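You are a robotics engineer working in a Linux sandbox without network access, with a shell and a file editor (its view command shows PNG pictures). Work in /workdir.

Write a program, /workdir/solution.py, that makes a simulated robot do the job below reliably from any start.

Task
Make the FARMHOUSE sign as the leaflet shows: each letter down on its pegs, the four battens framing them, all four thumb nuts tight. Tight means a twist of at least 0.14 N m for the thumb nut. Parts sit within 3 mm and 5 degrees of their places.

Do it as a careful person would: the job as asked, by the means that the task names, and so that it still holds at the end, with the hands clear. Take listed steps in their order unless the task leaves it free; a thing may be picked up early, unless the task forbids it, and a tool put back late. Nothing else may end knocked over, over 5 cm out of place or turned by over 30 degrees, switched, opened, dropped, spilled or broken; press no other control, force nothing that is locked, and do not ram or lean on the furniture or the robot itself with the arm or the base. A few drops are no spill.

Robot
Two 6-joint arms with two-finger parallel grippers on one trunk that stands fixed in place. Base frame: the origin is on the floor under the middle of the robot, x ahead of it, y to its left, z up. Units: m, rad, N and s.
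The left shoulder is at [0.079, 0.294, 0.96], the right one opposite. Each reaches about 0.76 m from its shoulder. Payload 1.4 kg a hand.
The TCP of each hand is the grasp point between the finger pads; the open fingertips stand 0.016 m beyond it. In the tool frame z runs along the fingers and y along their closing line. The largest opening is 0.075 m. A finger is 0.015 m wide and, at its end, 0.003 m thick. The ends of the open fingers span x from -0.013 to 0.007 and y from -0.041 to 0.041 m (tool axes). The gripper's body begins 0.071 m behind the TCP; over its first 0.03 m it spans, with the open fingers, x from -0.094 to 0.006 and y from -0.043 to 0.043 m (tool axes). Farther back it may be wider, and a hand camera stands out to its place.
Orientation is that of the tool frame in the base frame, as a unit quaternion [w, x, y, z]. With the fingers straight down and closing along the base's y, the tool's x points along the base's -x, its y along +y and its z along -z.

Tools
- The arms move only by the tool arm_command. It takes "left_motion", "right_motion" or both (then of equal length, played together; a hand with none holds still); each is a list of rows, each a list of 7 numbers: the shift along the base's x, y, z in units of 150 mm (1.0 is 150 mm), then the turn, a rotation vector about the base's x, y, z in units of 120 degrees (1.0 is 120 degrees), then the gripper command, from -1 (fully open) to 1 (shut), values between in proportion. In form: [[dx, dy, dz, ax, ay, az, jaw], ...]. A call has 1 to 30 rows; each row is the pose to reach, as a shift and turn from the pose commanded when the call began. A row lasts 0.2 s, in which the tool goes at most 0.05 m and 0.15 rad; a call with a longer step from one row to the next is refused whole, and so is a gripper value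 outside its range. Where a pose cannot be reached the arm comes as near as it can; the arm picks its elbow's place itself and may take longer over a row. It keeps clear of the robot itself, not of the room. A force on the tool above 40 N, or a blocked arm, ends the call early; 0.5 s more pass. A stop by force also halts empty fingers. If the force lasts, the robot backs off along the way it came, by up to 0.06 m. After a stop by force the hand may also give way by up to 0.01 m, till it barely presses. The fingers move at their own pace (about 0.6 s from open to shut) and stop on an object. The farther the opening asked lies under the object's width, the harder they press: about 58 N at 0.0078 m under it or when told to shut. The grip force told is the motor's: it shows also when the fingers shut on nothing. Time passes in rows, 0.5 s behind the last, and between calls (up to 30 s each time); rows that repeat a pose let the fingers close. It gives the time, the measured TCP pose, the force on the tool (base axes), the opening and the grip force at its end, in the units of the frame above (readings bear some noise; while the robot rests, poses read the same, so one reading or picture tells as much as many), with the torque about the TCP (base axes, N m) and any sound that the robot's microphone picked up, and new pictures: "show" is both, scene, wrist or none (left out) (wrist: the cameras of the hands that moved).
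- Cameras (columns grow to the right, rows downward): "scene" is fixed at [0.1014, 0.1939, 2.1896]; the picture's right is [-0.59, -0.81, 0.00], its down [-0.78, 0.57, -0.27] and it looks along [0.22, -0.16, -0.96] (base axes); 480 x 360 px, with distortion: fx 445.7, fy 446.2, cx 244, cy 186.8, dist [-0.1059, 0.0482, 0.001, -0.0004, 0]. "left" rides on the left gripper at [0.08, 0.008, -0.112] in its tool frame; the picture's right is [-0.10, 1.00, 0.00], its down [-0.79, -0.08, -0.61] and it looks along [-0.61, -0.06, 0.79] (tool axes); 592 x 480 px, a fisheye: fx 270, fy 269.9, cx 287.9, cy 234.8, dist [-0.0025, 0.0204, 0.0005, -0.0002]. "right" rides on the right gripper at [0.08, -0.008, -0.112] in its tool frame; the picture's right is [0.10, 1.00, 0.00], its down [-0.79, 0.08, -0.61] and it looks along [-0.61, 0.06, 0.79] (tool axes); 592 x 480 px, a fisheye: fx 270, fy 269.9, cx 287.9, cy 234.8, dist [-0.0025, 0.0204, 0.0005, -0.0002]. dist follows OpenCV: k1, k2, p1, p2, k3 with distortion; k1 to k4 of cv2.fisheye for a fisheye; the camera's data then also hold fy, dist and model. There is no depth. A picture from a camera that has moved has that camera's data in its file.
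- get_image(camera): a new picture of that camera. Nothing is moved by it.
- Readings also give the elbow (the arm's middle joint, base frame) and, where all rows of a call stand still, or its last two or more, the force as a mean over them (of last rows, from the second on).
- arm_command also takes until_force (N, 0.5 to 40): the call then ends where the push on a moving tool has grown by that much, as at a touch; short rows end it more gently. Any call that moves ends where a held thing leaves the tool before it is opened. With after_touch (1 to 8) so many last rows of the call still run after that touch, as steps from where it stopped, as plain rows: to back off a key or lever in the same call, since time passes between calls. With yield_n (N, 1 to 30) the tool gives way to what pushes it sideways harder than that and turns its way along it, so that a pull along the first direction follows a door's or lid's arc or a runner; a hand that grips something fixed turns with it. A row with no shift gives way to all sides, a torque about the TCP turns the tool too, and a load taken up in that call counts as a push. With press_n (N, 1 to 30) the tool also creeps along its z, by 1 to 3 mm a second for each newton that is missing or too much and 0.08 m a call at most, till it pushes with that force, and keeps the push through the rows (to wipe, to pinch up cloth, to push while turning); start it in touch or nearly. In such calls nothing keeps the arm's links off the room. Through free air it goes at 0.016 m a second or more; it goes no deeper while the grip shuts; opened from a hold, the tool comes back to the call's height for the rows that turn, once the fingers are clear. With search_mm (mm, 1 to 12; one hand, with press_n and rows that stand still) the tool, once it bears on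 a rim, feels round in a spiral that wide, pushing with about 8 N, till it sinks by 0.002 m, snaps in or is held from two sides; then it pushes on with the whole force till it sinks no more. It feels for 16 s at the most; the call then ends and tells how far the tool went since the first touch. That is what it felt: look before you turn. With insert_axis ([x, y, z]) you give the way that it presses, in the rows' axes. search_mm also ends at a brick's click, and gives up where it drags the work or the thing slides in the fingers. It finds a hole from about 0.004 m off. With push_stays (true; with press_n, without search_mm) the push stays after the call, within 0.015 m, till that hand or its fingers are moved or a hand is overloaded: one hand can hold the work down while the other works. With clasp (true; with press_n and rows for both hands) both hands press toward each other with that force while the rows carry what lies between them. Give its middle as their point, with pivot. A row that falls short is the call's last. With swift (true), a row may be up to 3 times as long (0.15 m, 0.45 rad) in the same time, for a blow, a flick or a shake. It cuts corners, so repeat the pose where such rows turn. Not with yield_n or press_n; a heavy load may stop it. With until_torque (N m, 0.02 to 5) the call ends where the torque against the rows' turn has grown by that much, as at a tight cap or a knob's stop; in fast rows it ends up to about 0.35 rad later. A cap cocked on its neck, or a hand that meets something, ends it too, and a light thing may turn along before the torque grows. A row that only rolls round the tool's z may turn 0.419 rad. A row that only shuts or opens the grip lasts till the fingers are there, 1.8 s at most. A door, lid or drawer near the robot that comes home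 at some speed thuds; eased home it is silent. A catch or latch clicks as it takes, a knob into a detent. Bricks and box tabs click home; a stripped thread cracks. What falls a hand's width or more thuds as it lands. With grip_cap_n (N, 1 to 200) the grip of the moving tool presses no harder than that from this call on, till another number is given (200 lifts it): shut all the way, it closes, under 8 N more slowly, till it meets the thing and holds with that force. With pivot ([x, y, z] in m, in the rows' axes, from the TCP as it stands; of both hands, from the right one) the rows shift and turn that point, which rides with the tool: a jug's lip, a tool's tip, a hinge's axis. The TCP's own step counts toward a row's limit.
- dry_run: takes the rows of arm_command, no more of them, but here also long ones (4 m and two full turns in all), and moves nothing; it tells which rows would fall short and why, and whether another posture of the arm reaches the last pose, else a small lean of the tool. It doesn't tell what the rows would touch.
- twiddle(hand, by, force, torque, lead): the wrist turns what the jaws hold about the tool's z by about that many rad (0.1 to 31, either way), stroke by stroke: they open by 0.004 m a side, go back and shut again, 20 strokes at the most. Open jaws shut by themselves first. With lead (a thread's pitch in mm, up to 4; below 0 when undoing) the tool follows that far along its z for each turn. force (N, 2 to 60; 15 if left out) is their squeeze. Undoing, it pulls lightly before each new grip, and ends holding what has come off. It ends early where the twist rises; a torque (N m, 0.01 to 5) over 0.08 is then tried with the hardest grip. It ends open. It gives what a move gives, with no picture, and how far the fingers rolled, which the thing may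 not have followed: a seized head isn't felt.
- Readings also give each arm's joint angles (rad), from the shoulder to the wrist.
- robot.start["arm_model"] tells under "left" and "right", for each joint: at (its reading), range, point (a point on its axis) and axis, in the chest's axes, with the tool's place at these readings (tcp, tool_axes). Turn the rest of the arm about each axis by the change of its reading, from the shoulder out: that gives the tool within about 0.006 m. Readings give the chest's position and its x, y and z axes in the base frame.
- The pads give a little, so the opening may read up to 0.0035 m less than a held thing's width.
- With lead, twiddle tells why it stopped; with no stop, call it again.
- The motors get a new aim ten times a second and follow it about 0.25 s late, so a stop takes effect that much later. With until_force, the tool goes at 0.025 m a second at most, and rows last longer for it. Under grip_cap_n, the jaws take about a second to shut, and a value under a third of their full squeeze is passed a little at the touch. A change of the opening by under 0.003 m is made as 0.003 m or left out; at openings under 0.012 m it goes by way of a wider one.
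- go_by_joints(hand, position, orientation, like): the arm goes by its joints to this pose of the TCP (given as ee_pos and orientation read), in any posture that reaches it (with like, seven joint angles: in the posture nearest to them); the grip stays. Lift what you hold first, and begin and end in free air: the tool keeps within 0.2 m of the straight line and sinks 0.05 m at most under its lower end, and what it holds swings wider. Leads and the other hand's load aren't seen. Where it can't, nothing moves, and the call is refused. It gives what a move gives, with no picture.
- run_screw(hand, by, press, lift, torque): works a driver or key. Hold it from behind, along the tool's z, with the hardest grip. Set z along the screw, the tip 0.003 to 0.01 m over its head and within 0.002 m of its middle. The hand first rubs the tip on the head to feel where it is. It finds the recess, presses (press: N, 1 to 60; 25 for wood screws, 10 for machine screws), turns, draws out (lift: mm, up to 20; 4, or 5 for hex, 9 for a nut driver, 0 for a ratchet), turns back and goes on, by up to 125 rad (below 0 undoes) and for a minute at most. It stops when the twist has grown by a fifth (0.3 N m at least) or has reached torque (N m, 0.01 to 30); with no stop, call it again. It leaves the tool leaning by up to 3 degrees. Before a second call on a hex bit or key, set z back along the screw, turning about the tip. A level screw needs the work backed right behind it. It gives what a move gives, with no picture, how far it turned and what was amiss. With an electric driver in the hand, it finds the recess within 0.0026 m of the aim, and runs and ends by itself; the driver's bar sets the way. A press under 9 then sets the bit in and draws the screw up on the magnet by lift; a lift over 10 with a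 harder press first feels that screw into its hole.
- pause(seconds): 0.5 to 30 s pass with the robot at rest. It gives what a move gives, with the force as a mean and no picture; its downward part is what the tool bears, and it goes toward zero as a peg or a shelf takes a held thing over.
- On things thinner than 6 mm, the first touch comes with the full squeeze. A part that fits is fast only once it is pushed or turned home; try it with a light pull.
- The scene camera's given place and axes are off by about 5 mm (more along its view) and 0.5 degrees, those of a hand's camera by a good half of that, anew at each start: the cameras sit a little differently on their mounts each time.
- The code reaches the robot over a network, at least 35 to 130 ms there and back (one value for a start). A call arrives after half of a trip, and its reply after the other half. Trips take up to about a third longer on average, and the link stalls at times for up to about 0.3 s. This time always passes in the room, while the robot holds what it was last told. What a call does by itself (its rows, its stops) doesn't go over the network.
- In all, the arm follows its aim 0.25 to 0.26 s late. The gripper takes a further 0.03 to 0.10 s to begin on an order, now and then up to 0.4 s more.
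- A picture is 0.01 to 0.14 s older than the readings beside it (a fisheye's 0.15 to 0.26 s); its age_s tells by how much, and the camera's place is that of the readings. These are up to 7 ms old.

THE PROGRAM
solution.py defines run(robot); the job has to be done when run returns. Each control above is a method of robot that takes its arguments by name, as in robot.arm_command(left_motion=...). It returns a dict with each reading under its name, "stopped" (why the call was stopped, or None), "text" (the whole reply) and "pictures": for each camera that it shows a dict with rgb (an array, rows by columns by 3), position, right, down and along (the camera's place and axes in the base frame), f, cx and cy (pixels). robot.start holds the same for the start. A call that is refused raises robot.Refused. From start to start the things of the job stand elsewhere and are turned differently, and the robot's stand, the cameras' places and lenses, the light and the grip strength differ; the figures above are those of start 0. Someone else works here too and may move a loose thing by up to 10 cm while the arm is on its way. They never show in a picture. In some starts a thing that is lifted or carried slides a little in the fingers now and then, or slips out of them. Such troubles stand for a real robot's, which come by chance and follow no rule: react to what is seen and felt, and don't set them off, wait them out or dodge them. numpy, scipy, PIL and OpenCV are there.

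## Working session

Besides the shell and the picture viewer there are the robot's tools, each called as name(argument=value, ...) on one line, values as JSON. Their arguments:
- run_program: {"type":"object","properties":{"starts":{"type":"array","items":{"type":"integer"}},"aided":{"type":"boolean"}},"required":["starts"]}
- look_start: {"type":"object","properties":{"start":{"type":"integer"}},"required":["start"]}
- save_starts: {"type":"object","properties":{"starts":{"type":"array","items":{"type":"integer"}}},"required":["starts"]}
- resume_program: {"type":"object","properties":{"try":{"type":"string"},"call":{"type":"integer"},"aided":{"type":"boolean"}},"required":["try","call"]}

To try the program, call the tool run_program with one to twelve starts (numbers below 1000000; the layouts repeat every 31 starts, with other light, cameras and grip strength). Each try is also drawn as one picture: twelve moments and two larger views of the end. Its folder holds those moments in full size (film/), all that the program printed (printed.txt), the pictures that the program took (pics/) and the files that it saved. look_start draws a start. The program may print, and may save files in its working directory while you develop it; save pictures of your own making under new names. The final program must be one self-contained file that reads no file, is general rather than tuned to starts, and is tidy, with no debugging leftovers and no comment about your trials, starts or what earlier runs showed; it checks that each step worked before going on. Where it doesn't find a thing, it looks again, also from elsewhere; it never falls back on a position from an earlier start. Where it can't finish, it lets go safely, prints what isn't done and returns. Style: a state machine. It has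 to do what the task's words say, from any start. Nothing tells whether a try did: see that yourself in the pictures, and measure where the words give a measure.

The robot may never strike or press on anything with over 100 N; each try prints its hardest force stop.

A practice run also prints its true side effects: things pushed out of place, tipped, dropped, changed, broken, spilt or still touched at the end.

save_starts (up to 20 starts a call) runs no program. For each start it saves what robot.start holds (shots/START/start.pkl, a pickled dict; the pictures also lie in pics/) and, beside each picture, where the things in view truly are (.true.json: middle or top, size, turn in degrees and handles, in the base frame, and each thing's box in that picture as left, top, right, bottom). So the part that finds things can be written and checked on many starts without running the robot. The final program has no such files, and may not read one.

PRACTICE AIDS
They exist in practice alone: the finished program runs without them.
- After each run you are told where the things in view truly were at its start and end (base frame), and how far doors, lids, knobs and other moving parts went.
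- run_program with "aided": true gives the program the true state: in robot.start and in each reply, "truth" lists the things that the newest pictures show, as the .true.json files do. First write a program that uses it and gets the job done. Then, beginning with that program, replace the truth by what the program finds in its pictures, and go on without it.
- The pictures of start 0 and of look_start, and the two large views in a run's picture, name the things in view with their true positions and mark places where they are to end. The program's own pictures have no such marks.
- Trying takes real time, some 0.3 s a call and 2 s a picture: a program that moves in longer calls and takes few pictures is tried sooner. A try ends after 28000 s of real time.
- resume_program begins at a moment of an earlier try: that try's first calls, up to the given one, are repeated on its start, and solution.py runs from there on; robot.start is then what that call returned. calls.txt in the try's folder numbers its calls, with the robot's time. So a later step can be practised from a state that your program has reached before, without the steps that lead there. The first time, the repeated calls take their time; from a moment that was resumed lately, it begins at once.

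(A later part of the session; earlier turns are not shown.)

```bash
cd /workdir; cat src/p6_plan.py
```

```text
# ---------------------------------------------------------------- the table and what lies on it

BOARD_SOLID = (BOARD, shift(z=MAT_Z / 2))
PINS = [(PIN, frame(at=foot)) for foot in PEGS] + [(STUD, frame(at=foot)) for foot in STUDS]
PLACES = {LETTERS[name]: [letter_place(name)] for name in WORD}
PLACES[SHORT] = [flat(side * STUD_X * MM, 0, SHORT.height / 2, np.pi / 2) for side in (-1, 1)]
PLACES[LONG] = [shift(0, side * STUD_Y * MM, LONG.height / 2) for side in (-1, 1)]
PLACES[NUT] = [frame(at=foot + UP * (LONG.height + NUT.height / 2)) for foot in STUDS]
LEAFLET_X, LEAFLET_Y = 0.29, 0.2
STEPS = ("letter", "short batten", "long batten", "nut")


def gap_to(solids, points):
    """The least distance of points from (shape, pose) solids, up to 30 mm."""
    least = 30 * MM
    low, high = points.min(0), points.max(0)
    for shape, pose in solids:
        centre = pose[:3, 3]
        if norm(centre - np.clip(centre, low, high)) < shape.radius + shape.height + least:
            least = min(least, shape.gap((points - centre) @ pose[:3, :3]).min())
    return least


def height_above_ground(points):
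    return min(points[:, 2].min() - TABLE_Z, gap_to([BOARD_SOLID, (MAT, MAT_PLACE)], points))


def on_table(shape, pose):
    """Whether a part could lie there; the pictures on the leaflet are no parts."""
    x, y, z = pose[:3, 3]
    on_leaflet = abs(x) < LEAFLET_X - 0.05 and y > (LEAFLET_Y if shape.kind == "letter" else LEAFLET_Y + 0.08)
    return abs(x) < 0.62 and -0.21 < y < 0.42 and TABLE_Z - 8 * MM < z < 50 * MM and not on_leaflet


class Part:
    """A part of the kit: its pose in the board's frame, if known, and the place it has been put on."""

    def __init__(self, shape):
        self.shape = shape
        self.pose, self.merit, self.place = None, 0.0, None
        self.last_seen = None
        self.failures = 0
        self.inspected = self.tight = False

    def forget(self):
        if self.pose is not None:
            self.last_seen = self.pose[:3, 3]
        self.pose, self.merit, self.place = None, 0.0, None
        self.inspected = False

    def covers(self, shape, pose):
        """Whether another thing at that pose would be this one, seen again."""
        offset = pose[:3, 3] - self.pose[:3, 3]
        return ((norm(offset[:2]) < 20 * MM and abs(offset[2]) < 11 * MM)
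                or self.shape.gap(apply(inverse(self.pose), pose[:3, 3])) < 5 * MM
                or shape.gap(apply(inverse(pose), self.pose[:3, 3])) < 5 * MM)


class Lost(Trouble):
    """A part is not where it should be."""

    def __init__(self, part):
        super().__init__(f"the {part.shape.name} does not show where it should be")
        part.forget()


class Table:
    """What is known of the parts."""

    def __init__(self):
        self.parts = [Part(shape) for shape, places in PLACES.items() for _ in places]

    def solids(self, but=None):
        return [(part.shape, part.pose) for part in self.parts if part.pose is not None and part is not but]

    def landmarks(self):
        return [(part.shape, part.pose) for part in self.parts if part.place is not None and part.shape is not NUT]

    def missing(self):
        return [part for part in self.parts if part.pose is None]

    def open_parts(self):
        """The parts of the first step that is not done."""
        for kind in STEPS:
            parts = [part for part in self.parts if part.shape.kind == kind and part.place is None]
            if parts:
                return parts
        return []

    def free_places(self, shape):
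        return [place for place in PLACES[shape] if not any(part.place is place for part in self.parts)]

    def note(self, shape, fit):
        """Takes in a sighting, unless a better one contradicts it."""
        rivals = [part for part in self.parts if part.pose is not None and part.covers(shape, fit.pose)]
        if not on_table(shape, fit.pose) or any(part.place is not None or part.merit >= fit.merit for part in rivals):
            return
        loose = [part for part in self.parts if part.shape is shape and part.place is None]
        own = min(loose, key=lambda part: (part not in rivals, part.merit), default=None)
        if own is not None and own.merit < fit.merit:
            for part in rivals:
                part.forget()
            own.pose, own.merit, own.inspected = fit.pose, fit.merit, False

    def search(self, view, around, reach, floor=MAT_Z):
        """Looks in a picture for the kinds of parts that are missing or doubtful."""
        wanted = {part.shape for part in self.parts if part.place is None
                  and (part.pose is None or (part.shape.kind == "letter" and part.merit < 0.6 * part.shape.size))}
        names = [name for name in WORD if LETTERS[name] in wanted]
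        found = [(LETTERS[name], fit) for name, fit in find_letters(view, names, floor, around, reach)] if names else []
        if SHORT in wanted:
            found += [(SHORT, fit) for fit in find_battens(view, SHORT, floor, around, reach + 0.05, np.arange(0, 180, 4) * DEG)]
        if LONG in wanted:
            found += [(LONG, fit) for fit in find_battens(view, LONG, floor, around, 0.35, np.arange(-21, 21.1, 1.5) * DEG)]
        if NUT in wanted:
            found += [(NUT, fit) for fit in find_nuts(view, floor, around, reach + 0.05)]
        for shape, fit in sorted(found, key=lambda pair: -pair[1].merit):
            if fit.share > 0.75:
                fit.pose = resting(shape, fit.pose, view.eye)
                self.note(shape, fit)


# ---------------------------------------------------------------- planning holds and moves

PAD = np.array([0, 0, 10 * MM])
HOVER = 35 * MM
GIVE = 4 * MM
LEANS = (0, 6, -6, 12, -12, 18, -18, 24, -24, 30, -30, 36, -36)
PITCHES = np.array([10, 0, 20, 30, 40, -12]) * DEG
SCREWING_PITCH, NUT_YAW = 10 * DEG, 125 * DEG
# Pitch and roll of the hand at a nut, in degrees: to screw it on, and to fetch it or turn it over.
SCREWING = [(10, 0)]
FETCHING = [(pitch, 0) for pitch in (-33, -22, -6, 10, 24, 36, 47)]
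FETCHING += [(pitch, roll) for pitch in (50, 57, 64) for roll in (-42, -30, -18, 18, 30, 42)]
RELEASE_TILTS = np.array([0, 14, 54, 100, 122, 180]) * DEG
NUT_STOPS = [(x, y) for x in (-0.372, 0.372) for y in np.arange(-0.11, 0.12, 0.055)]
NUT_STOPS += [(x, y) for x in np.arange(-0.21, 0.22, 0.07) for y in (-0.12, 0.12)]


def hand_outline():
    """Points on one finger, with the jaws shut, and on the hand's body and camera."""
    finger = []
    for z in (16, 12, 8, 4, 0, -6, -12, -20, -28, -38, -47, -56):
        thickness = np.interp(z, FINGER_BACK[::-1, 2], FINGER_BACK[::-1, 1])
        far = np.interp(z, [-56, *FINGER_PAD[:0:-1, 2]], [-71, *FINGER_PAD[:0:-1, 0]]) - 1
        finger += [(x, y, z) for x in np.linspace(far, 6.5, int((6.5 - far) / (4 if z > -10 else 8)) + 2)
                   for y in (0, thickness)]
    body = [(x, y, -60) for x in np.linspace(-94, 10, 11) for y in np.linspace(-46, 46, 9)]
    camera = [(x, y, z) for x in (68, 94) for y in (-21, 0, 21) for z in (-99, -123)]
    return np.array(finger) * MM, np.array(body + camera) * MM


FINGER_POINTS, BODY_POINTS = hand_outline()


def hand_points(opening):
    finger = FINGER_POINTS + [0, opening / 2, 0]
    return np.vstack([finger, finger * [1, -1, 1], BODY_POINTS])


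def reach_cost(arm, tool):
    """How awkward a pose is for an arm; infinite where it is out of reach or too near the trunk."""
    joints = arm.joints_for(tool)
    room = arm.room(joints)
    body = apply(tool, BODY_POINTS)
    ahead, aside, _ = apply(arm.calibration.board, body).T
    inward = aside * arm.outward
    near = ahead[inward > -0.25].min(initial=1)
    if (room < 0.01 or inward.max() > 0.24 or near < 0.14
            or any(np.abs(joints - other).max() < 0.12 for other in arm.refused)):
        return np.inf
    front = max(LEAFLET_Y, tool[1, 3] + 0.01 if tool[2, 3] < 0.06 else 0)
    leaflet = (body[:, 1] - front - 0.2 * body[:, 2])[np.abs(body[:, 0]) < LEAFLET_X].max(initial=0)
    stretch, fold = max(-20 * DEG - joints[2], 0), max(joints[2] - 45 * DEG, 0)
    return 8 * max(0.2 - room, 0) + stretch + 4 * stretch ** 2 + 6 * fold + 60 * (max(0.175 - near, 0) + leaflet)


def pose_cost(arm, tool):
    """The reach cost of a pose together with the way up from it."""
    cost = reach_cost(arm, tool)
    return cost if np.isinf(cost) else max(cost, reach_cost(arm, shift(z=HOVER) @ tool))


class Hold:
    """A way to hold a part: the tool in the part's frame as it comes to grip, and once it has gripped.

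    A pressed hold is taken with the fingertips on the ground.
    """

    def __init__(self, coming, tool, width, cost, pressed=False):
        self.coming, self.tool, self.width, self.cost, self.pressed = coming, tool, width, cost, pressed
        self.opening = min(width + 16 * MM, FULL_OPENING)


def tips_down(R, middle, floor, opening):
    """The tool, turned by R, with its pads around a vertical line and its fingertips just over a floor."""
    tool = frame(R, middle - R @ PAD)
    return shift(z=floor + 2 * MM - apply(tool, hand_points(opening)[:-len(BODY_POINTS)])[:, 2].min()) @ tool


def holds_on(shape, grips, lean):
    """Holds on a flat part; a batten that is taken with a lean turns square to the pads as they close."""
    for rank, (x, y, closing, width) in enumerate(grips):
        for flip in (0, 180):
            for pitch in PITCHES:
                R, low = pointing((closing - 90 + flip) * DEG, pitch), -shape.height / 2
                for rise in (0, 3 * MM) if abs(lean) < 15 * DEG else (0,):
                    height = low + rise + (9.5 + 6.5 * abs(np.sin(pitch)) - 6 * (1 - np.cos(pitch))) * MM
                    middle = np.array([x * MM, y * MM, height])
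                    tool, leaning = frame(R, middle - R @ PAD), turn([lean, 0, 0]) @ R
                    coming = frame(leaning, middle + UP * 12 * MM * abs(np.sin(lean)) - leaning @ PAD)
                    if abs(lean) > 15 * DEG:
                        coming = tips_down(leaning, middle, low, (width + 16) * MM)
                    cost = 0.2 * rank + 1.5 * abs(pitch - 8 * DEG) + 6 * abs(lean) + rise / (3 * MM)
                    yield Hold(coming, tool, width * MM, cost, abs(lean) > 15 * DEG)


def holds_on_nut(pose, attitudes):
    """Holds on a nut's knob. The gripped nut's frame has its y along the pads' closing line."""
    axis, centre = pose[:3, 2], pose[:3, 3]
    floor, heading = centre[2] + (NUT.rim @ pose[2, :3]).min(), np.arctan2(axis[1], axis[0])
    for yaw in heading + np.arange(0, 360, 15) * DEG:
        for pitch, roll in np.array(attitudes) * DEG:
            R = pointing(yaw, pitch) @ turn(UP * roll)
            skew = axis @ R[:, 1]
            if abs(skew) < 0.6:
                square = unit(axis - skew * R[:, 1])
                gripped = frame(np.c_[np.cross(R[:, 1], square), R[:, 1], square], centre)
                coming = tips_down(R, centre + axis * 1.5 * MM + R[:, 2] * 3 * MM, floor, NUT.WIDTH + 16 * MM)
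                tool = inverse(gripped) @ shift(z=-2 * MM) @ coming
                tool[1, 3] = 0
                cost = abs(pitch - SCREWING_PITCH) + 6 * abs(skew) + 8 * max(pitch - 45 * DEG, -25 * DEG - pitch, 0)
                yield Hold(inverse(pose) @ coming, tool, NUT.WIDTH, cost, True)


class Plan:
    """Which arms take a part by which holds, and where to; place is None for a stop on the way."""

    def __init__(self, part, holds, goal, place, cost):
        self.part, self.holds, self.goal, self.place, self.cost = part, holds, goal, place, cost


class Planner:
    def __init__(self, table, arms):
        self.table, self.arms = table, arms
        self.tried = []

    def obstacles(self, part, pose):
        return self.table.solids(but=part) + PINS + ([BOARD_SOLID] if pose[2, 3] < 5 * MM else [])

    def pick_cost(self, arm, part, pose, hold):
        """The cost of taking a part with a hold; sets the hold's opening to what leaves most room."""
        tool = pose @ hold.coming
        cost = pose_cost(arm, tool)
        if np.isinf(cost):
            return cost
        solids, best = self.obstacles(part, pose) + [(part.shape, pose)], -1
        for spare in (16,) if hold.pressed else (16, 11, 7):
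            opening = min(hold.width + spare * MM, FULL_OPENING)
            points = apply(tool, hand_points(opening))
            gap = gap_to(solids, points) if height_above_ground(points) > 1.5 * MM else -1
            if gap > best:
                best, hold.opening = gap, opening
            if best > 5 * MM:
                break
        tried = sum(side == arm.side and norm(six(inverse(other) @ tool) * [1, 1, 1, 0.1, 0.1, 0.1]) < 0.02
                    for side, other in self.tried)
        return cost + hold.cost + 2 * tried + max(6 - best / MM, 0) ** 2 / 6 if best > 1 * MM else np.inf

    def put_cost(self, arm, part, goal, tool_in_part, width, give=0.0):
        """The cost of putting a held part down; give is how far the fingertips may reach below the ground."""
        tool = goal @ tool_in_part
        points = apply(tool, hand_points(width + 5 * MM))
        if points[-len(BODY_POINTS):, 2].min() < MAT_Z + 6 * MM:
            return np.inf
        cost = pose_cost(arm, tool)
        if np.isinf(cost):
            return cost
        gap = gap_to(self.obstacles(part, goal), points)
        if gap < 0.5 * MM or height_above_ground(points + UP * give) < 0.5 * MM:
            return np.inf
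        return cost + max(4 - gap / MM, 0) ** 2 / 6

    def picks(self, part, pose, attitudes=SCREWING):
        """For each team of arms, the holds that each of them can get, cheapest first."""
        shape = part.shape
        leans = np.array(LEANS if isinstance(shape, Batten) else [0]) * DEG
        for team in [self.arms] if shape is LONG else [[arm] for arm in self.arms]:
            for lean in leans:
                options = {}
                for arm in team:
                    holds = holds_on_nut(pose, attitudes) if shape is NUT else self.holds(arm, shape, pose, lean)
                    costs = [(self.pick_cost(arm, part, pose, hold), hold) for hold in holds]
                    options[arm] = sorted((pair for pair in costs if np.isfinite(pair[0])), key=lambda pair: pair[0])
                if all(options.values()):
                    yield options
                    if max(own[0][0] for own in options.values()) < 0.6:
                        break

    @staticmethod
    def holds(arm, shape, pose, lean):
        """The holds on a flat part; on a long batten, those at the arm's own end that look outward."""
        if shape is not LONG:
            return holds_on(shape, shape.grips, lean)
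        grips = [grip for grip in shape.grips if grip[0] * pose[0, 0] * arm.outward > 0]
        return [hold for hold in holds_on(shape, grips, lean) if hold.tool[0, 0] * hold.tool[0, 3] > 0]

    def best(self, part, picks, goals):
        """The cheapest plan that takes a part to one of the (goal, place) pairs, or None."""
        best = None
        for options in picks:
            for goal, place in goals:
                holds, total = {}, 0.0
                for arm, own in options.items():
                    least = np.inf
                    for cost, hold in own:
                        if cost < least:
                            cost += self.put_cost(arm, part, goal, hold.tool, hold.width, GIVE * hold.pressed)
                            if cost < least:
                                least, holds[arm] = cost, hold
                    total += least / len(options)
                if np.isfinite(total) and (best is None or total < best.cost):
                    best = Plan(part, holds, goal, place, total)
        return best

    def goals(self, shape):
        if shape is NUT:
            turns = (NUT_YAW,)
        else:
            turns = (0, np.pi) if shape.symmetric else (0,)
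        return [(place @ flat(0, 0, 0, yaw), place) for place in self.table.free_places(shape) for yaw in turns]

    def direct(self, part, pose):
        if part.shape is NUT and tilt_of(pose) > 20 * DEG:
            return None
        return self.best(part, list(self.picks(part, pose)), self.goals(part.shape))

    def stops(self, part):
        """Free poses on the mat for a part, those nearest to where it belongs first."""
        shape = part.shape
        spots = [(x, -0.118) for x in np.arange(-0.36, 0.361, 0.02)]
        spots += [(side * 0.365, y) for side in (-1, 1) for y in np.arange(-0.1, 0.11, 0.025)]
        homes = np.array([place[:2, 3] for place in self.table.free_places(shape)] or [part.pose[:2, 3]])
        spots.sort(key=lambda spot: norm(homes - spot, axis=1).min() + 0.3 * norm(part.pose[:2, 3] - spot))
        solids = self.table.solids(but=part) + [BOARD_SOLID]
        rim = shape.rim * [1, 1, 0]
        for x, y in spots:
            poses = [flat(x, y, MAT_Z + shape.height / 2, yaw) for yaw in np.arange(0, 360, 30) * DEG]
            poses = [pose for pose in poses if gap_to(solids, apply(pose, rim)) > 13 * MM
                     and (np.abs(apply(inverse(MAT_PLACE) @ pose, rim)[:, :2]) < MAT.outline.max(0) + 4 * MM).all()]
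            if poses:
                yield poses

    def by_way_of_a_stop(self, part):
        """A plan that first lays a part down where it can be taken better, or None."""
        picks, best = list(self.picks(part, part.pose)), None
        if not picks:
            return None
        for count, poses in enumerate(self.stops(part)):
            for pose in poses:
                first = self.best(part, picks, [(pose, None)])
                second = first and (best is None or first.cost < best.cost) and self.direct(part, pose)
                if second and (best is None or first.cost + second.cost < best.cost):
                    first.cost += second.cost
                    best = first
            if best and count >= 1:
                break
        return best

    def onward_cost(self, part, spot, upright):
        """How well a nut could go on from a stop: to a stud if it stands upright, else by another turn."""
        pose = lying(NUT, np.eye(3), np.r_[spot, 0])
        if gap_to(self.table.solids(but=part), pose[None, :3, 3]) < 29 * MM:
            return np.inf
        if not upright:
            places = [apply(arm.calibration.board, pose[:3, 3]) - SHOULDER[arm.side] for arm in self.arms]
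            return 15 * min(abs(norm(place[:2]) - 0.44) for place in places) + 2 * (abs(spot[0]) < 0.3)
        onward = self.direct(part, pose)
        homes = [norm(place[:2, 3] - spot) for place in self.table.free_places(NUT)]
        return onward.cost if onward else 5 + 10 * min(homes, default=0)

    def nut_stop(self, part):
        """A plan that lays a nut on a stop, as nearly upright as one move can turn it, or None."""
        picks = []
        for options in self.picks(part, part.pose, FETCHING):
            (arm, own), = options.items()
            by_angle = {round(np.arctan2(*hold.tool[[0, 2], 2]) / (5 * DEG)): (cost, hold) for cost, hold in own[::-1]}
            picks.append({arm: sorted(by_angle.values(), key=lambda pair: pair[0])})
        best, onward = None, {}
        for tilt in RELEASE_TILTS[RELEASE_TILTS < tilt_of(part.pose) + 20 * DEG]:
            upright = tilt < 20 * DEG
            turns = [turn(UP * yaw) @ turn([0, way * tilt, 0]) for yaw in np.arange(0, 360, 30) * DEG for way in (1, -1)]
            for spot in NUT_STOPS:
                plan = self.best(part, picks, [(lying(NUT, R, np.r_[spot, 0]), None) for R in turns])
                if plan and (not best or plan.cost + 3 * tilt < best.cost):
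                    if (spot, upright) not in onward:
                        onward[spot, upright] = self.onward_cost(part, spot, upright)
                    plan.cost += 3 * tilt + 4 * (not upright) + onward[spot, upright]
                    best = plan if plan.cost < (best.cost if best else np.inf) else best
        return best

    def plan(self, part):
        direct = self.direct(part, part.pose)
        if direct and (direct.cost < 3 or part.shape is LONG):
            return direct
        other = self.nut_stop(part) if part.shape is NUT else self.by_way_of_a_stop(part)
        return other if other and (not direct or other.cost + 1.5 < direct.cost) else direct

    def set_aside(self, part, held):
        """A plan that lays a held part on a free stop, or None."""
        for poses in self.stops(part):
            costs = [sum(self.put_cost(arm, part, pose, inverse(grasp), arm.opening) for arm, grasp in held.items())
                     for pose in poses]
            if min(costs) < 3:
                return Plan(part, dict.fromkeys(held), poses[np.argmin(costs)], None, min(costs))
        return None

    @staticmethod
    def swing(arm, place, grasp, height, until=None):
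        """True joint angles that turn a hand about a stud, from as far clockwise as it gets to the other end."""
        def tool(yaw):
            turned = place @ flat(0, 0, 0, yaw) @ grasp
            return shift(z=height - turned[2, 3]) @ turned

        def reached(yaw):
            return arm.room(arm.joints_for(tool(yaw))) > 0.06 and np.isfinite(reach_cost(arm, tool(yaw)))

        ends = [NUT_YAW, NUT_YAW]
        for end, step in ((0, -4 * DEG), (1, 4 * DEG)):
            while reached(ends[end] + step):
                ends[end] += step
        low, high = ends[0], ends[1] if until is None else until
        return [arm.joints_for(tool(yaw)) for yaw in np.linspace(low, high, int((high - low) / 0.38) + 2)]

    def side_view(self, part, sights):
        """An arm and a pose from which a nut shows from the side, unlike the earlier sights; or None."""
        pose, best, least = lying(NUT, np.eye(3), part.pose[:3, 3]), None, np.inf
        for hold in holds_on_nut(pose, FETCHING):
            tool = shift(z=HOVER) @ pose @ hold.coming
            sight = unit(apply(tool, nominal_mount("left")[:3, 3]) - pose[:3, 3])
            apart = min([norm(sight - other) for other in sights] + [1.0])
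            cost = 6 * (1 - apart) + (2 if sights else 6) * abs(np.arccos(sight[2]) - 62 * DEG)
            if cost < least and gap_to(self.table.solids() + PINS, apply(tool, hand_points(hold.opening))) > 8 * MM:
                for arm in self.arms:
                    if cost + reach_cost(arm, tool) < least:
                        best, least = (arm, tool), cost + reach_cost(arm, tool)
        return best

    @staticmethod
    def viewpoint(arm, spot, distance, yaw=None):
        """A pose from which the arm's camera sees a spot well, or None."""
        sight = np.array([-np.sin(20 * DEG), 0, np.cos(20 * DEG)])
        best, least = None, np.inf
        for own in np.arange(0, 360, 30) * DEG:
            for pitch in np.array([-25, -10, 5, 20, 35]) * DEG:
                R = pointing(own, pitch)
                for stretch in (1, 1.25, 1.55):
                    tool = frame(R, spot - R @ (stretch * distance * sight + nominal_mount(arm.side)[:3, 3]))
                    cost = abs(pitch + 10 * DEG) + 2 * (stretch - 1)
                    cost += 0.3 * abs(arm.joints_for(tool)[5]) if yaw is None else abs(wrap(own - yaw))
                    if cost < least and apply(tool, hand_points(FULL_OPENING))[:, 2].min() > 55 * MM:
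                        cost += reach_cost(arm, tool)
                        if cost < least:
                            best, least = tool, cost
        return best
```

```bash
cd /workdir; cat src/p7_cell.py; cat dev/harness.py dev/dv.py dev/show.py dev/j1.py dev/ed.py
```

```text
# ---------------------------------------------------------------- looking and moving over the table

IN_HAND = np.array([3 * MM, 3 * MM, 3 * MM, 0.1, 0.1, 0.1])
SURVEY = [(0.1, -0.125), (0.28, -0.125), (0.41, -0.06), (0.41, 0.08), (0.36, 0.22), (0.17, 0.15), (0.2, 0.28),
          (0.5, 0.18), (0.5, -0.1), (0.0, 0.0), (0.2, 0.0)]


class Cell:
    """The robot at its table: pictures tied to the board, and moves that keep clear of things."""

    def __init__(self, robot):
        self.body = Body(robot)
        self.calibration = self.body.calibration
        self.arms = list(self.body.arms.values())
        self.table = Table()
        self.planner = Planner(self.table, self.arms)
        self.parked = set()
        self.load, self.held = None, {}

    def see(self, arm, learn=True):
        """A picture, with its tool's pose fitted to the board where that is in sight."""
        view = self.body.look(arm)
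        doubt = self.calibration.doubt(arm.side, arm.q, arm.way)
        if np.trace(doubt[3:, 3:]) > 0.03 ** 2:
            view.tool = self.calibration.board @ arm.tool
            board = find_board(view, self.calibration.state[2])
            view.tool = arm.tool if board is None else inverse(board) @ view.tool
            doubt = doubt if board is None else 100 * MODEL_DOUBT
        if arm in self.held:
            self.load.pose = view.tool @ self.held[arm]
        fit = fit_board(view, 4 * doubt, (8, 5, 3, 2, 2), self.table.solids(), self.table.landmarks())
        view.tied = fit.share > 0.6 and fit.count > 80
        if view.tied:
            view.tool = fit.pose
            if learn:
                self.calibration.update(arm.side, arm.q, arm.way, fit.pose, fit.information)
            if arm.gains is None:
                arm.gains = colour_gains(view)
        view.to_arm = inverse(view.tool) @ arm.tool
        return view

    def measure(self, view, part, pose, spread=LYING):
        """Fits a part near a pose; gives None if it is not there."""
        shape, others = part.shape, self.table.solids(but=part)
        if shape is NUT:
            return self.measure_nut(view, part, pose, others)

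        def starts():
            yield pose
            yield fit_lying(view, shape, pose, others).pose
            for slide in np.array([3.5, -3.5, 7, -7, 11, -11]) * MM:
                for axis in view.tool[:3, :3].T:
                    yield shift(*(slide * axis)) @ pose

        best = Fit(pose)
        for start in starts():
            fit = view.fit(shape.close_edges, pose, spread, (6, 4, 2, 2), others, start=start)
            best = fit if fit.merit > best.merit else best
            if best.share > 0.92:
                break
        return best if best.share > 0.8 and best.count > 25 else None

    def measure_nut(self, view, part, pose, others):
        """A nut in the fingers shows little of itself; where it does not fit, their opening vouches for it."""
        if part is not self.load:
            fit = fit_nut(view, pose, others)
            return fit if fit.share > 0.55 and fit.count > 20 else None
        fit = view.fit(NUT.edges, pose, [3 * MM, 0.5 * MM, 1.5 * MM, 0.005, 0.02, 0.005], (8, 5, 3, 2, 2), others)
        if fit.share > 0.6 and fit.count > 8:
            return fit
        return Fit(pose) if abs(view.opening - NUT.WIDTH) < 4 * MM else None

    def locate(self, part, arms, spread=LYING):
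        """Measures a part with the cameras of the hands that are at it, and gives their views."""
        views, poses = {}, {}
        for arm in arms:
            views[arm] = self.see(arm, learn=len(self.held) < 2)
            guess = views[arm].tool @ self.held[arm] if self.held else part.pose
            fit = self.measure(views[arm], part, guess, spread)
            if not fit:
                raise Lost(part)
            poses[arm] = fit.pose
        part.pose = fit.pose
        if len(arms) == 2:
            ends = {self.end_of(arm, pose): pose for arm, pose in poses.items()}
            a, b = (apply(ends[end], np.r_[part.shape.holes[end], 0]) for end in (0, 1))
            across = unit(np.cross(ends[0][:3, 2] + ends[1][:3, 2], b - a))
            part.pose = frame(np.c_[unit(b - a), across, np.cross(unit(b - a), across)], (a + b) / 2)
        for arm in self.held:
            self.held[arm] = inverse(views[arm].tool) @ part.pose
        return views

    @staticmethod
    def end_of(arm, pose):
        """Which of a long batten's two holes is on this arm's side."""
        return int(pose[0, 0] * arm.outward > 0)

    def check_neighbours(self, view, part):
        """Measures the loose parts in sight near a part again, and forgets those that are gone."""
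        for other in self.table.parts:
            if other is part or other.pose is None or other.place is not None or other.shape in (LONG, NUT):
                continue
            if norm(other.pose[:3, 3] - part.pose[:3, 3]) < 0.1:
                shown = view.visible_edges(other.shape.edges, other.pose, self.table.solids(but=other))
                if len(shown) > 0.7 * len(other.shape.edges(apply(inverse(other.pose), view.eye))):
                    fit = self.measure(view, other, other.pose)
                    if fit:
                        other.pose = fit.pose

    def outline(self, arm):
        """Points of the hand and of what it holds, in the tool's frame."""
        points = hand_points(arm.opening)
        if arm not in self.held:
            return points
        return np.vstack([points, apply(self.held[arm], self.load.shape.rim)])

    def route(self, arm, goal):
        """True joint angles that lead up, across and down to a pose."""
        points, solids = self.outline(arm), self.table.solids(but=self.load) + PINS
        for height in (28 * MM, 42 * MM, 60 * MM) if arm in self.held else (60 * MM,):
            def raised(tool):
                return shift(z=max(height - apply(tool, points)[:, 2].min(), 0)) @ tool

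            start, end = arm.joints_for(raised(arm.tool)), arm.joints_for(raised(goal))
            tools = [raised(arm.tool_at(joints)) for joints in np.linspace(start, end, 40)]
            if min(gap_to(solids, apply(tool, points)) for tool in tools) > 10 * MM:
                break
        steps = np.array([six(inverse(A) @ B) for A, B in zip(tools, tools[1:])])
        rows = np.r_[0, np.cumsum(np.maximum(norm(steps[:, :3], axis=1) / 0.038, norm(steps[:, 3:], axis=1) / 0.118))]
        picks = np.interp(np.linspace(0, rows[-1], int(rows[-1]) + 2), rows, np.arange(40))
        across = [arm.joints_for(between(tools[min(int(i), 38)], tools[min(int(i), 38) + 1], i - min(int(i), 38)))
                  for i in picks]
        return arm.line(arm.tool, tools[0], 0.025) + across + across[-1:] + arm.line(tools[-1], goal, 0.025)

    def travel(self, goals):
        """Takes arms to their poses, after the arm that has none has made way."""
        for arm in self.arms:
            if arm not in goals:
                self.park(arm)
        self.parked -= set(goals)
        self.body.follow({arm: self.route(arm, goal) for arm, goal in goals.items()})

    def park(self, arm):
        if arm not in self.parked:
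            rest = inverse(self.calibration.board) @ frame(pointing(0), (0.33, -0.41 * arm.outward, 0.94))
            self.body.follow({arm: self.route(arm, rest)})
            self.parked.add(arm)

    def look_at(self, arm, spot, distance, yaw=None):
        tool = self.planner.viewpoint(arm, np.asarray(spot), distance, yaw)
        if tool is None:
            return None
        self.travel({arm: tool})
        return self.see(arm)
"""dev wrapper: logs, checkpoints, resume"""
import sys,os,io,traceback,copyreg
import dv
from dv import *
from rec import Rec
class Pk(pickle.Pickler):
    def persistent_id(s,o):
        if isinstance(o,Rec): return 'robot'
        if isinstance(o,Shape): return 'shape:'+o.name
        if isinstance(o,np.ndarray) and o.shape==(4,4):
            for sh,ps in PLACES.items():
                for i,p in enumerate(ps):
                    if p is o: return 'place:%s:%d'%(sh.name,i)
SH={s.name:s for s in list(PLACES)+[BOARD,MAT,PIN,STUD]}
def dumps(o): f=io.BytesIO();Pk(f).dump(o);return f.getvalue()
def loads(b,robot=None):
    class Un(pickle.Unpickler):
        def persistent_load(s,i):
            if i=='robot': return robot
            a=i.split(':');return SH[a[1]] if a[0]=='shape' else PLACES[SH[a[1]]][int(a[2])]
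    return Un(io.BytesIO(b)).load()
LOG=[];ST=['',None]
def note(*a):
    open('trace.txt','a').write(' '.join(str(x) for x in a)+'\n')
def mm(v,d=1): return '('+','.join('%.*f'%(d,x*1000) for x in np.ravel(v))+')'
def install(R):
    see0=Cell.see;meas0=Cell.measure;fb0=dv.fit_board;last={}
    def fb(*a,**k): last['f']=fb0(*a,**k);return last['f']
    dv.fit_board=fb
    def see(s,arm,*a,**k):
        before=arm.tool;v=see0(s,arm,*a,**k);f=last['f'];v.n=R.n
        LOG.append(dict(n=R.n,state=ST[0],side=arm.side,tool=v.tool,model=before,mount=arm.mount,gains=arm.gains,opening=arm.opening,q=arm.q,cmd=arm.command,board=s.calibration.board,tied=v.tied,fits=[],solids=[(a.name,b) for a,b in s.table.solids()]))
        note('  see',R.n,arm.side[0],'%.2f/%d'%(f.share,f.count),mm(f.pose[:3,3]-before[:3,3]),'o%.1f'%(arm.opening*1e3));return v
    def meas(s,view,part,pose,*a,**k):
        f=meas0(s,view,part,pose,*a,**k);LOG[-1]['fits'].append((part.shape.name,pose,f and f.pose));j=ST[1]
        if j.plan and part is j.plan.part:
            if f is None: note('    fit',part.shape.name,'none')
            else:
                ref=j.plan.goal if ST[0] in('align','check','insert','lay_down') else pose
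                h=at_height(part.shape.holes,-part.shape.height/2);h=h[norm(apply(ref,h)-view.tool[:3,3],axis=1)<.25]
                note('    fit',part.shape.name,'%.2f/%d'%(f.share,f.count),*[mm(x) for x in apply(f.pose,h)-apply(ref,h)],'tilt%.1f'%(tilt_of(f.pose)/DEG))
        return f
    fo0=Body.follow
    def fo(s,paths,*a,**k):
        try: fo0(s,paths,*a,**k)
        finally:
            if ST[0] in('insert','lay_down','screw','seat','tighten'): note('    move',R.n,*[mm(arm.tool[:3,3]-arm.tool_at(p[-1])[:3,3])+' F'+str(R.last[arm.side+'_force']) for arm,p in paths.items()])
    Body.follow=fo
    Cell.see=see;Cell.measure=meas
def find_checkpoint(robot,at):
    C=pickle.load(open('/workdir/runs/%s/ck.pkl'%at[0],'rb'));return at[1],C[at[1]][2],C[at[1]][3]
def main(robot,stop=None,first=None,hook=None,at=None):
    R=Rec(robot);R.last=robot.start;install(R);CK={}
    if robot.start['t']>0:
        n,name,b=find_checkpoint(robot,at);job=loads(b,R);R.last=r0=R.pause(seconds=.5);R.n=n+1;state=getattr(job,first or name);print('resumed',n,name)
    else: job=Job(R);state=job.wake
    ST[1]=job;t0=time.time();dv.print=lambda *a:note('PRINT',*a)
    def wrapstate(name):
        f=getattr(Job,name)
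        def g(s):
            ST[0]=name;r=R.last;CK[R.n]=(r['t'],list(r['left_joint angles'])+list(r['right_joint angles']),name,dumps(s))
            pl=s.plan;extra=''
            if name=='approach': extra='%s %s cost%.1f at%s yaw%.0f tilt%.0f '%(pl.part.shape.name,'stop' if pl.place is None else '',pl.cost,mm(pl.part.pose[:3,3],0),yaw_of(pl.part.pose)/DEG,tilt_of(pl.part.pose)/DEG)+' '.join('%s w%.0f o%.0f p%.0f l%.0f'%(a.side,h.width*1e3,h.opening*1e3,np.arcsin((pl.part.pose@h.coming)[2,0])/-DEG,np.arcsin((pl.part.pose@h.coming)[2,1])/DEG) for a,h in pl.holds.items())
            note(name,R.n,'t%.0f'%r['t'],'rt%.0f'%(time.time()-t0),extra)
            if name=='choose': flush()
            if stop and stop(s,name): return None
            try: return f(s)
            except Exception as e: note('!!',type(e).__name__,e,R.n);raise
        g.__name__=name;setattr(Job,name,g)
    def flush():
        pickle.dump(CK,open('ck.pkl','wb'));pickle.dump((LOG,R.calls),open('log.pkl','wb'))
    for name in dv.STATES if hasattr(dv,'STATES') else [k for k,f in vars(Job).items() if callable(f) and f.__code__.co_argcount==1 and not k.startswith('_') and 'return self.' in (__import__('inspect').getsource(f)) or k=='finish']: wrapstate(name)
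    try:
        if hook: hook(job,R)
        else: job.run(getattr(job,state.__name__))
    finally:
        r=R.last;CK[R.n]=(r['t'],list(r['left_joint angles'])+list(r['right_joint angles']),'choose',dumps(job));flush()
        note('end',R.n,'board',job.cell.calibration.state[:4])
import glob,pickle,json,sys,time
for _f in sorted(glob.glob('/workdir/src/p[0-9]*.py')): exec(compile(open(_f).read(),_f,'exec'))
from base import save,gam,loadpic,truth,campose
np.set_printoptions(precision=4,suppress=True,linewidth=170)
def draw(view,items,s=2,crop=None,g=0.7):
    im=cv2.resize(gam(np.asarray(view.lens['rgb']),g),None,fx=s,fy=s,interpolation=cv2.INTER_CUBIC)
    for pts,col in items:
        for u in view.pixels(pts):
            if abs(u).max()<2000: cv2.circle(im,tuple((((u+.5)*s-.5)*4).round().astype(int)),3,col,-1,cv2.LINE_AA,2)
    if crop is not None:
        u=view.pixels(np.asarray(crop[0],float));im=cv2.getRectSubPix(im,crop[1],(float(u[0]*s),float(u[1]*s)))
    return im
def tile(ims,n):
    ims=list(ims)+[ims[0]*0]*(-len(ims)%n);return np.vstack([np.hstack(ims[i:i+n]) for i in range(0,len(ims),n)])
from dv import *
from harness import SH,mm
def load(run):
    d=glob.glob('/workdir/runs/'+run+'*')[0];L,C=pickle.load(open(d+'/log.pkl','rb'));return d,{e['n']:e for e in L},{c[0]:c for c in C}
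def view(run,n,cache={}):
    if run not in cache:
        d,L,C=load(run);fs=sorted(f for f in glob.glob(d+'/pics/*.png') if not os.path.basename(f).startswith('000'))
        ns=[k for k,c in sorted(C.items()) if c[1]=='get_image'];cache[run]=(d,L,dict(zip(ns,fs[-len(ns):])))
    d,L,F=cache[run];e=L[n];c=loadpic(F[n]);v=View(c,e['tool'],e['mount'],e['opening'],np.ones(3) if e['gains'] is None else e['gains']);return v,e
import os
def overlay(run,n,s=3,size=(480,400),at=(0,0,0.0),dots=True,g=0.7):
    v,e=view(run,n);it=[]
    for name,p0,p in e['fits'][-1:] if dots==1 else e['fits'] if dots else []:
        sh=SH[name];P=p if p is not None else p0
        ed=v.visible_edges(sh.close_edges,P);it.append((apply(P,ed[:,:3]),(0,255,0) if p is not None else (255,0,0)))
    im=draw(v,it,s,(apply(v.tool,np.array(at)),size) if size else None,g);cv2.putText(im,str(n),(5,20),0,.7,(255,255,0),2);return im
if __name__=='__main__':
    ims=[];s=3;size=(480,400);dots=1;run=None;at=(0,0,0.);cols=4;g=.7
    for a in sys.argv[1:]:
        if '=' in a: exec(a)
        elif '_' in a: run=a
        else: ims.append(overlay(run,int(a),s,size,at,dots,g))
    save('o',tile(ims,min(cols,len(ims))))
from dv import *
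from harness import loads,mm
def job(run,n=None):
    d=glob.glob('/workdir/runs/'+run+'*')[0];C=pickle.load(open(d+'/ck.pkl','rb'));n=n or max(C);return loads(C[n][3])
if __name__=='__main__':
  for r in('019_start0','019_start2','019_start8','019_start3','019_start5'):
    j=job(r);print(r)
    for p in j.table.open_parts():
        print(' ',p.shape.name,p.pose is not None and (mm(p.pose[:3,3]),yaw_of(p.pose)/DEG,tilt_of(p.pose)/DEG),p.failures)
        if p.pose is None: continue
        pk=list(j.planner.picks(p,p.pose));print('   picks',[[(a.side[0],len(o),round(o[0][0],1),round(o[0][1].lean/DEG)) for a,o in x.items()] for x in pk])
        for x in pk[:1]:
            for goal,pl in j.planner.goals(p.shape):
                print('   put',mm(goal[:3,3]),[(a.side[0],min(j.planner.put_cost(a,p,goal,h.tool,h.width) for c,h in o),min(pose_cost(a,goal@h.tool) for c,h in o)) for a,o in x.items()])
    print('  nuts',[mm(p.pose[:3,3],0) for p in j.table.parts if p.shape is NUT and p.pose is not None])
def sub(p,*pairs):
    import glob
    p=glob.glob('/workdir/src/'+p+'*')[0];s=open(p).read()
    for a,b in zip(pairs[::2],pairs[1::2]):
        if isinstance(a,tuple):
            assert s.count(a[0])==1,(p,a,s.count(a[0]));i=s.index(a[0]);j=s.index(a[1],i) if a[1] else len(s);s=s[:i]+b+s[j:]
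        else:
            assert s.count(a)==1,(p,a,s.count(a));s=s.replace(a,b)
    open(p,'w').write(s)
```

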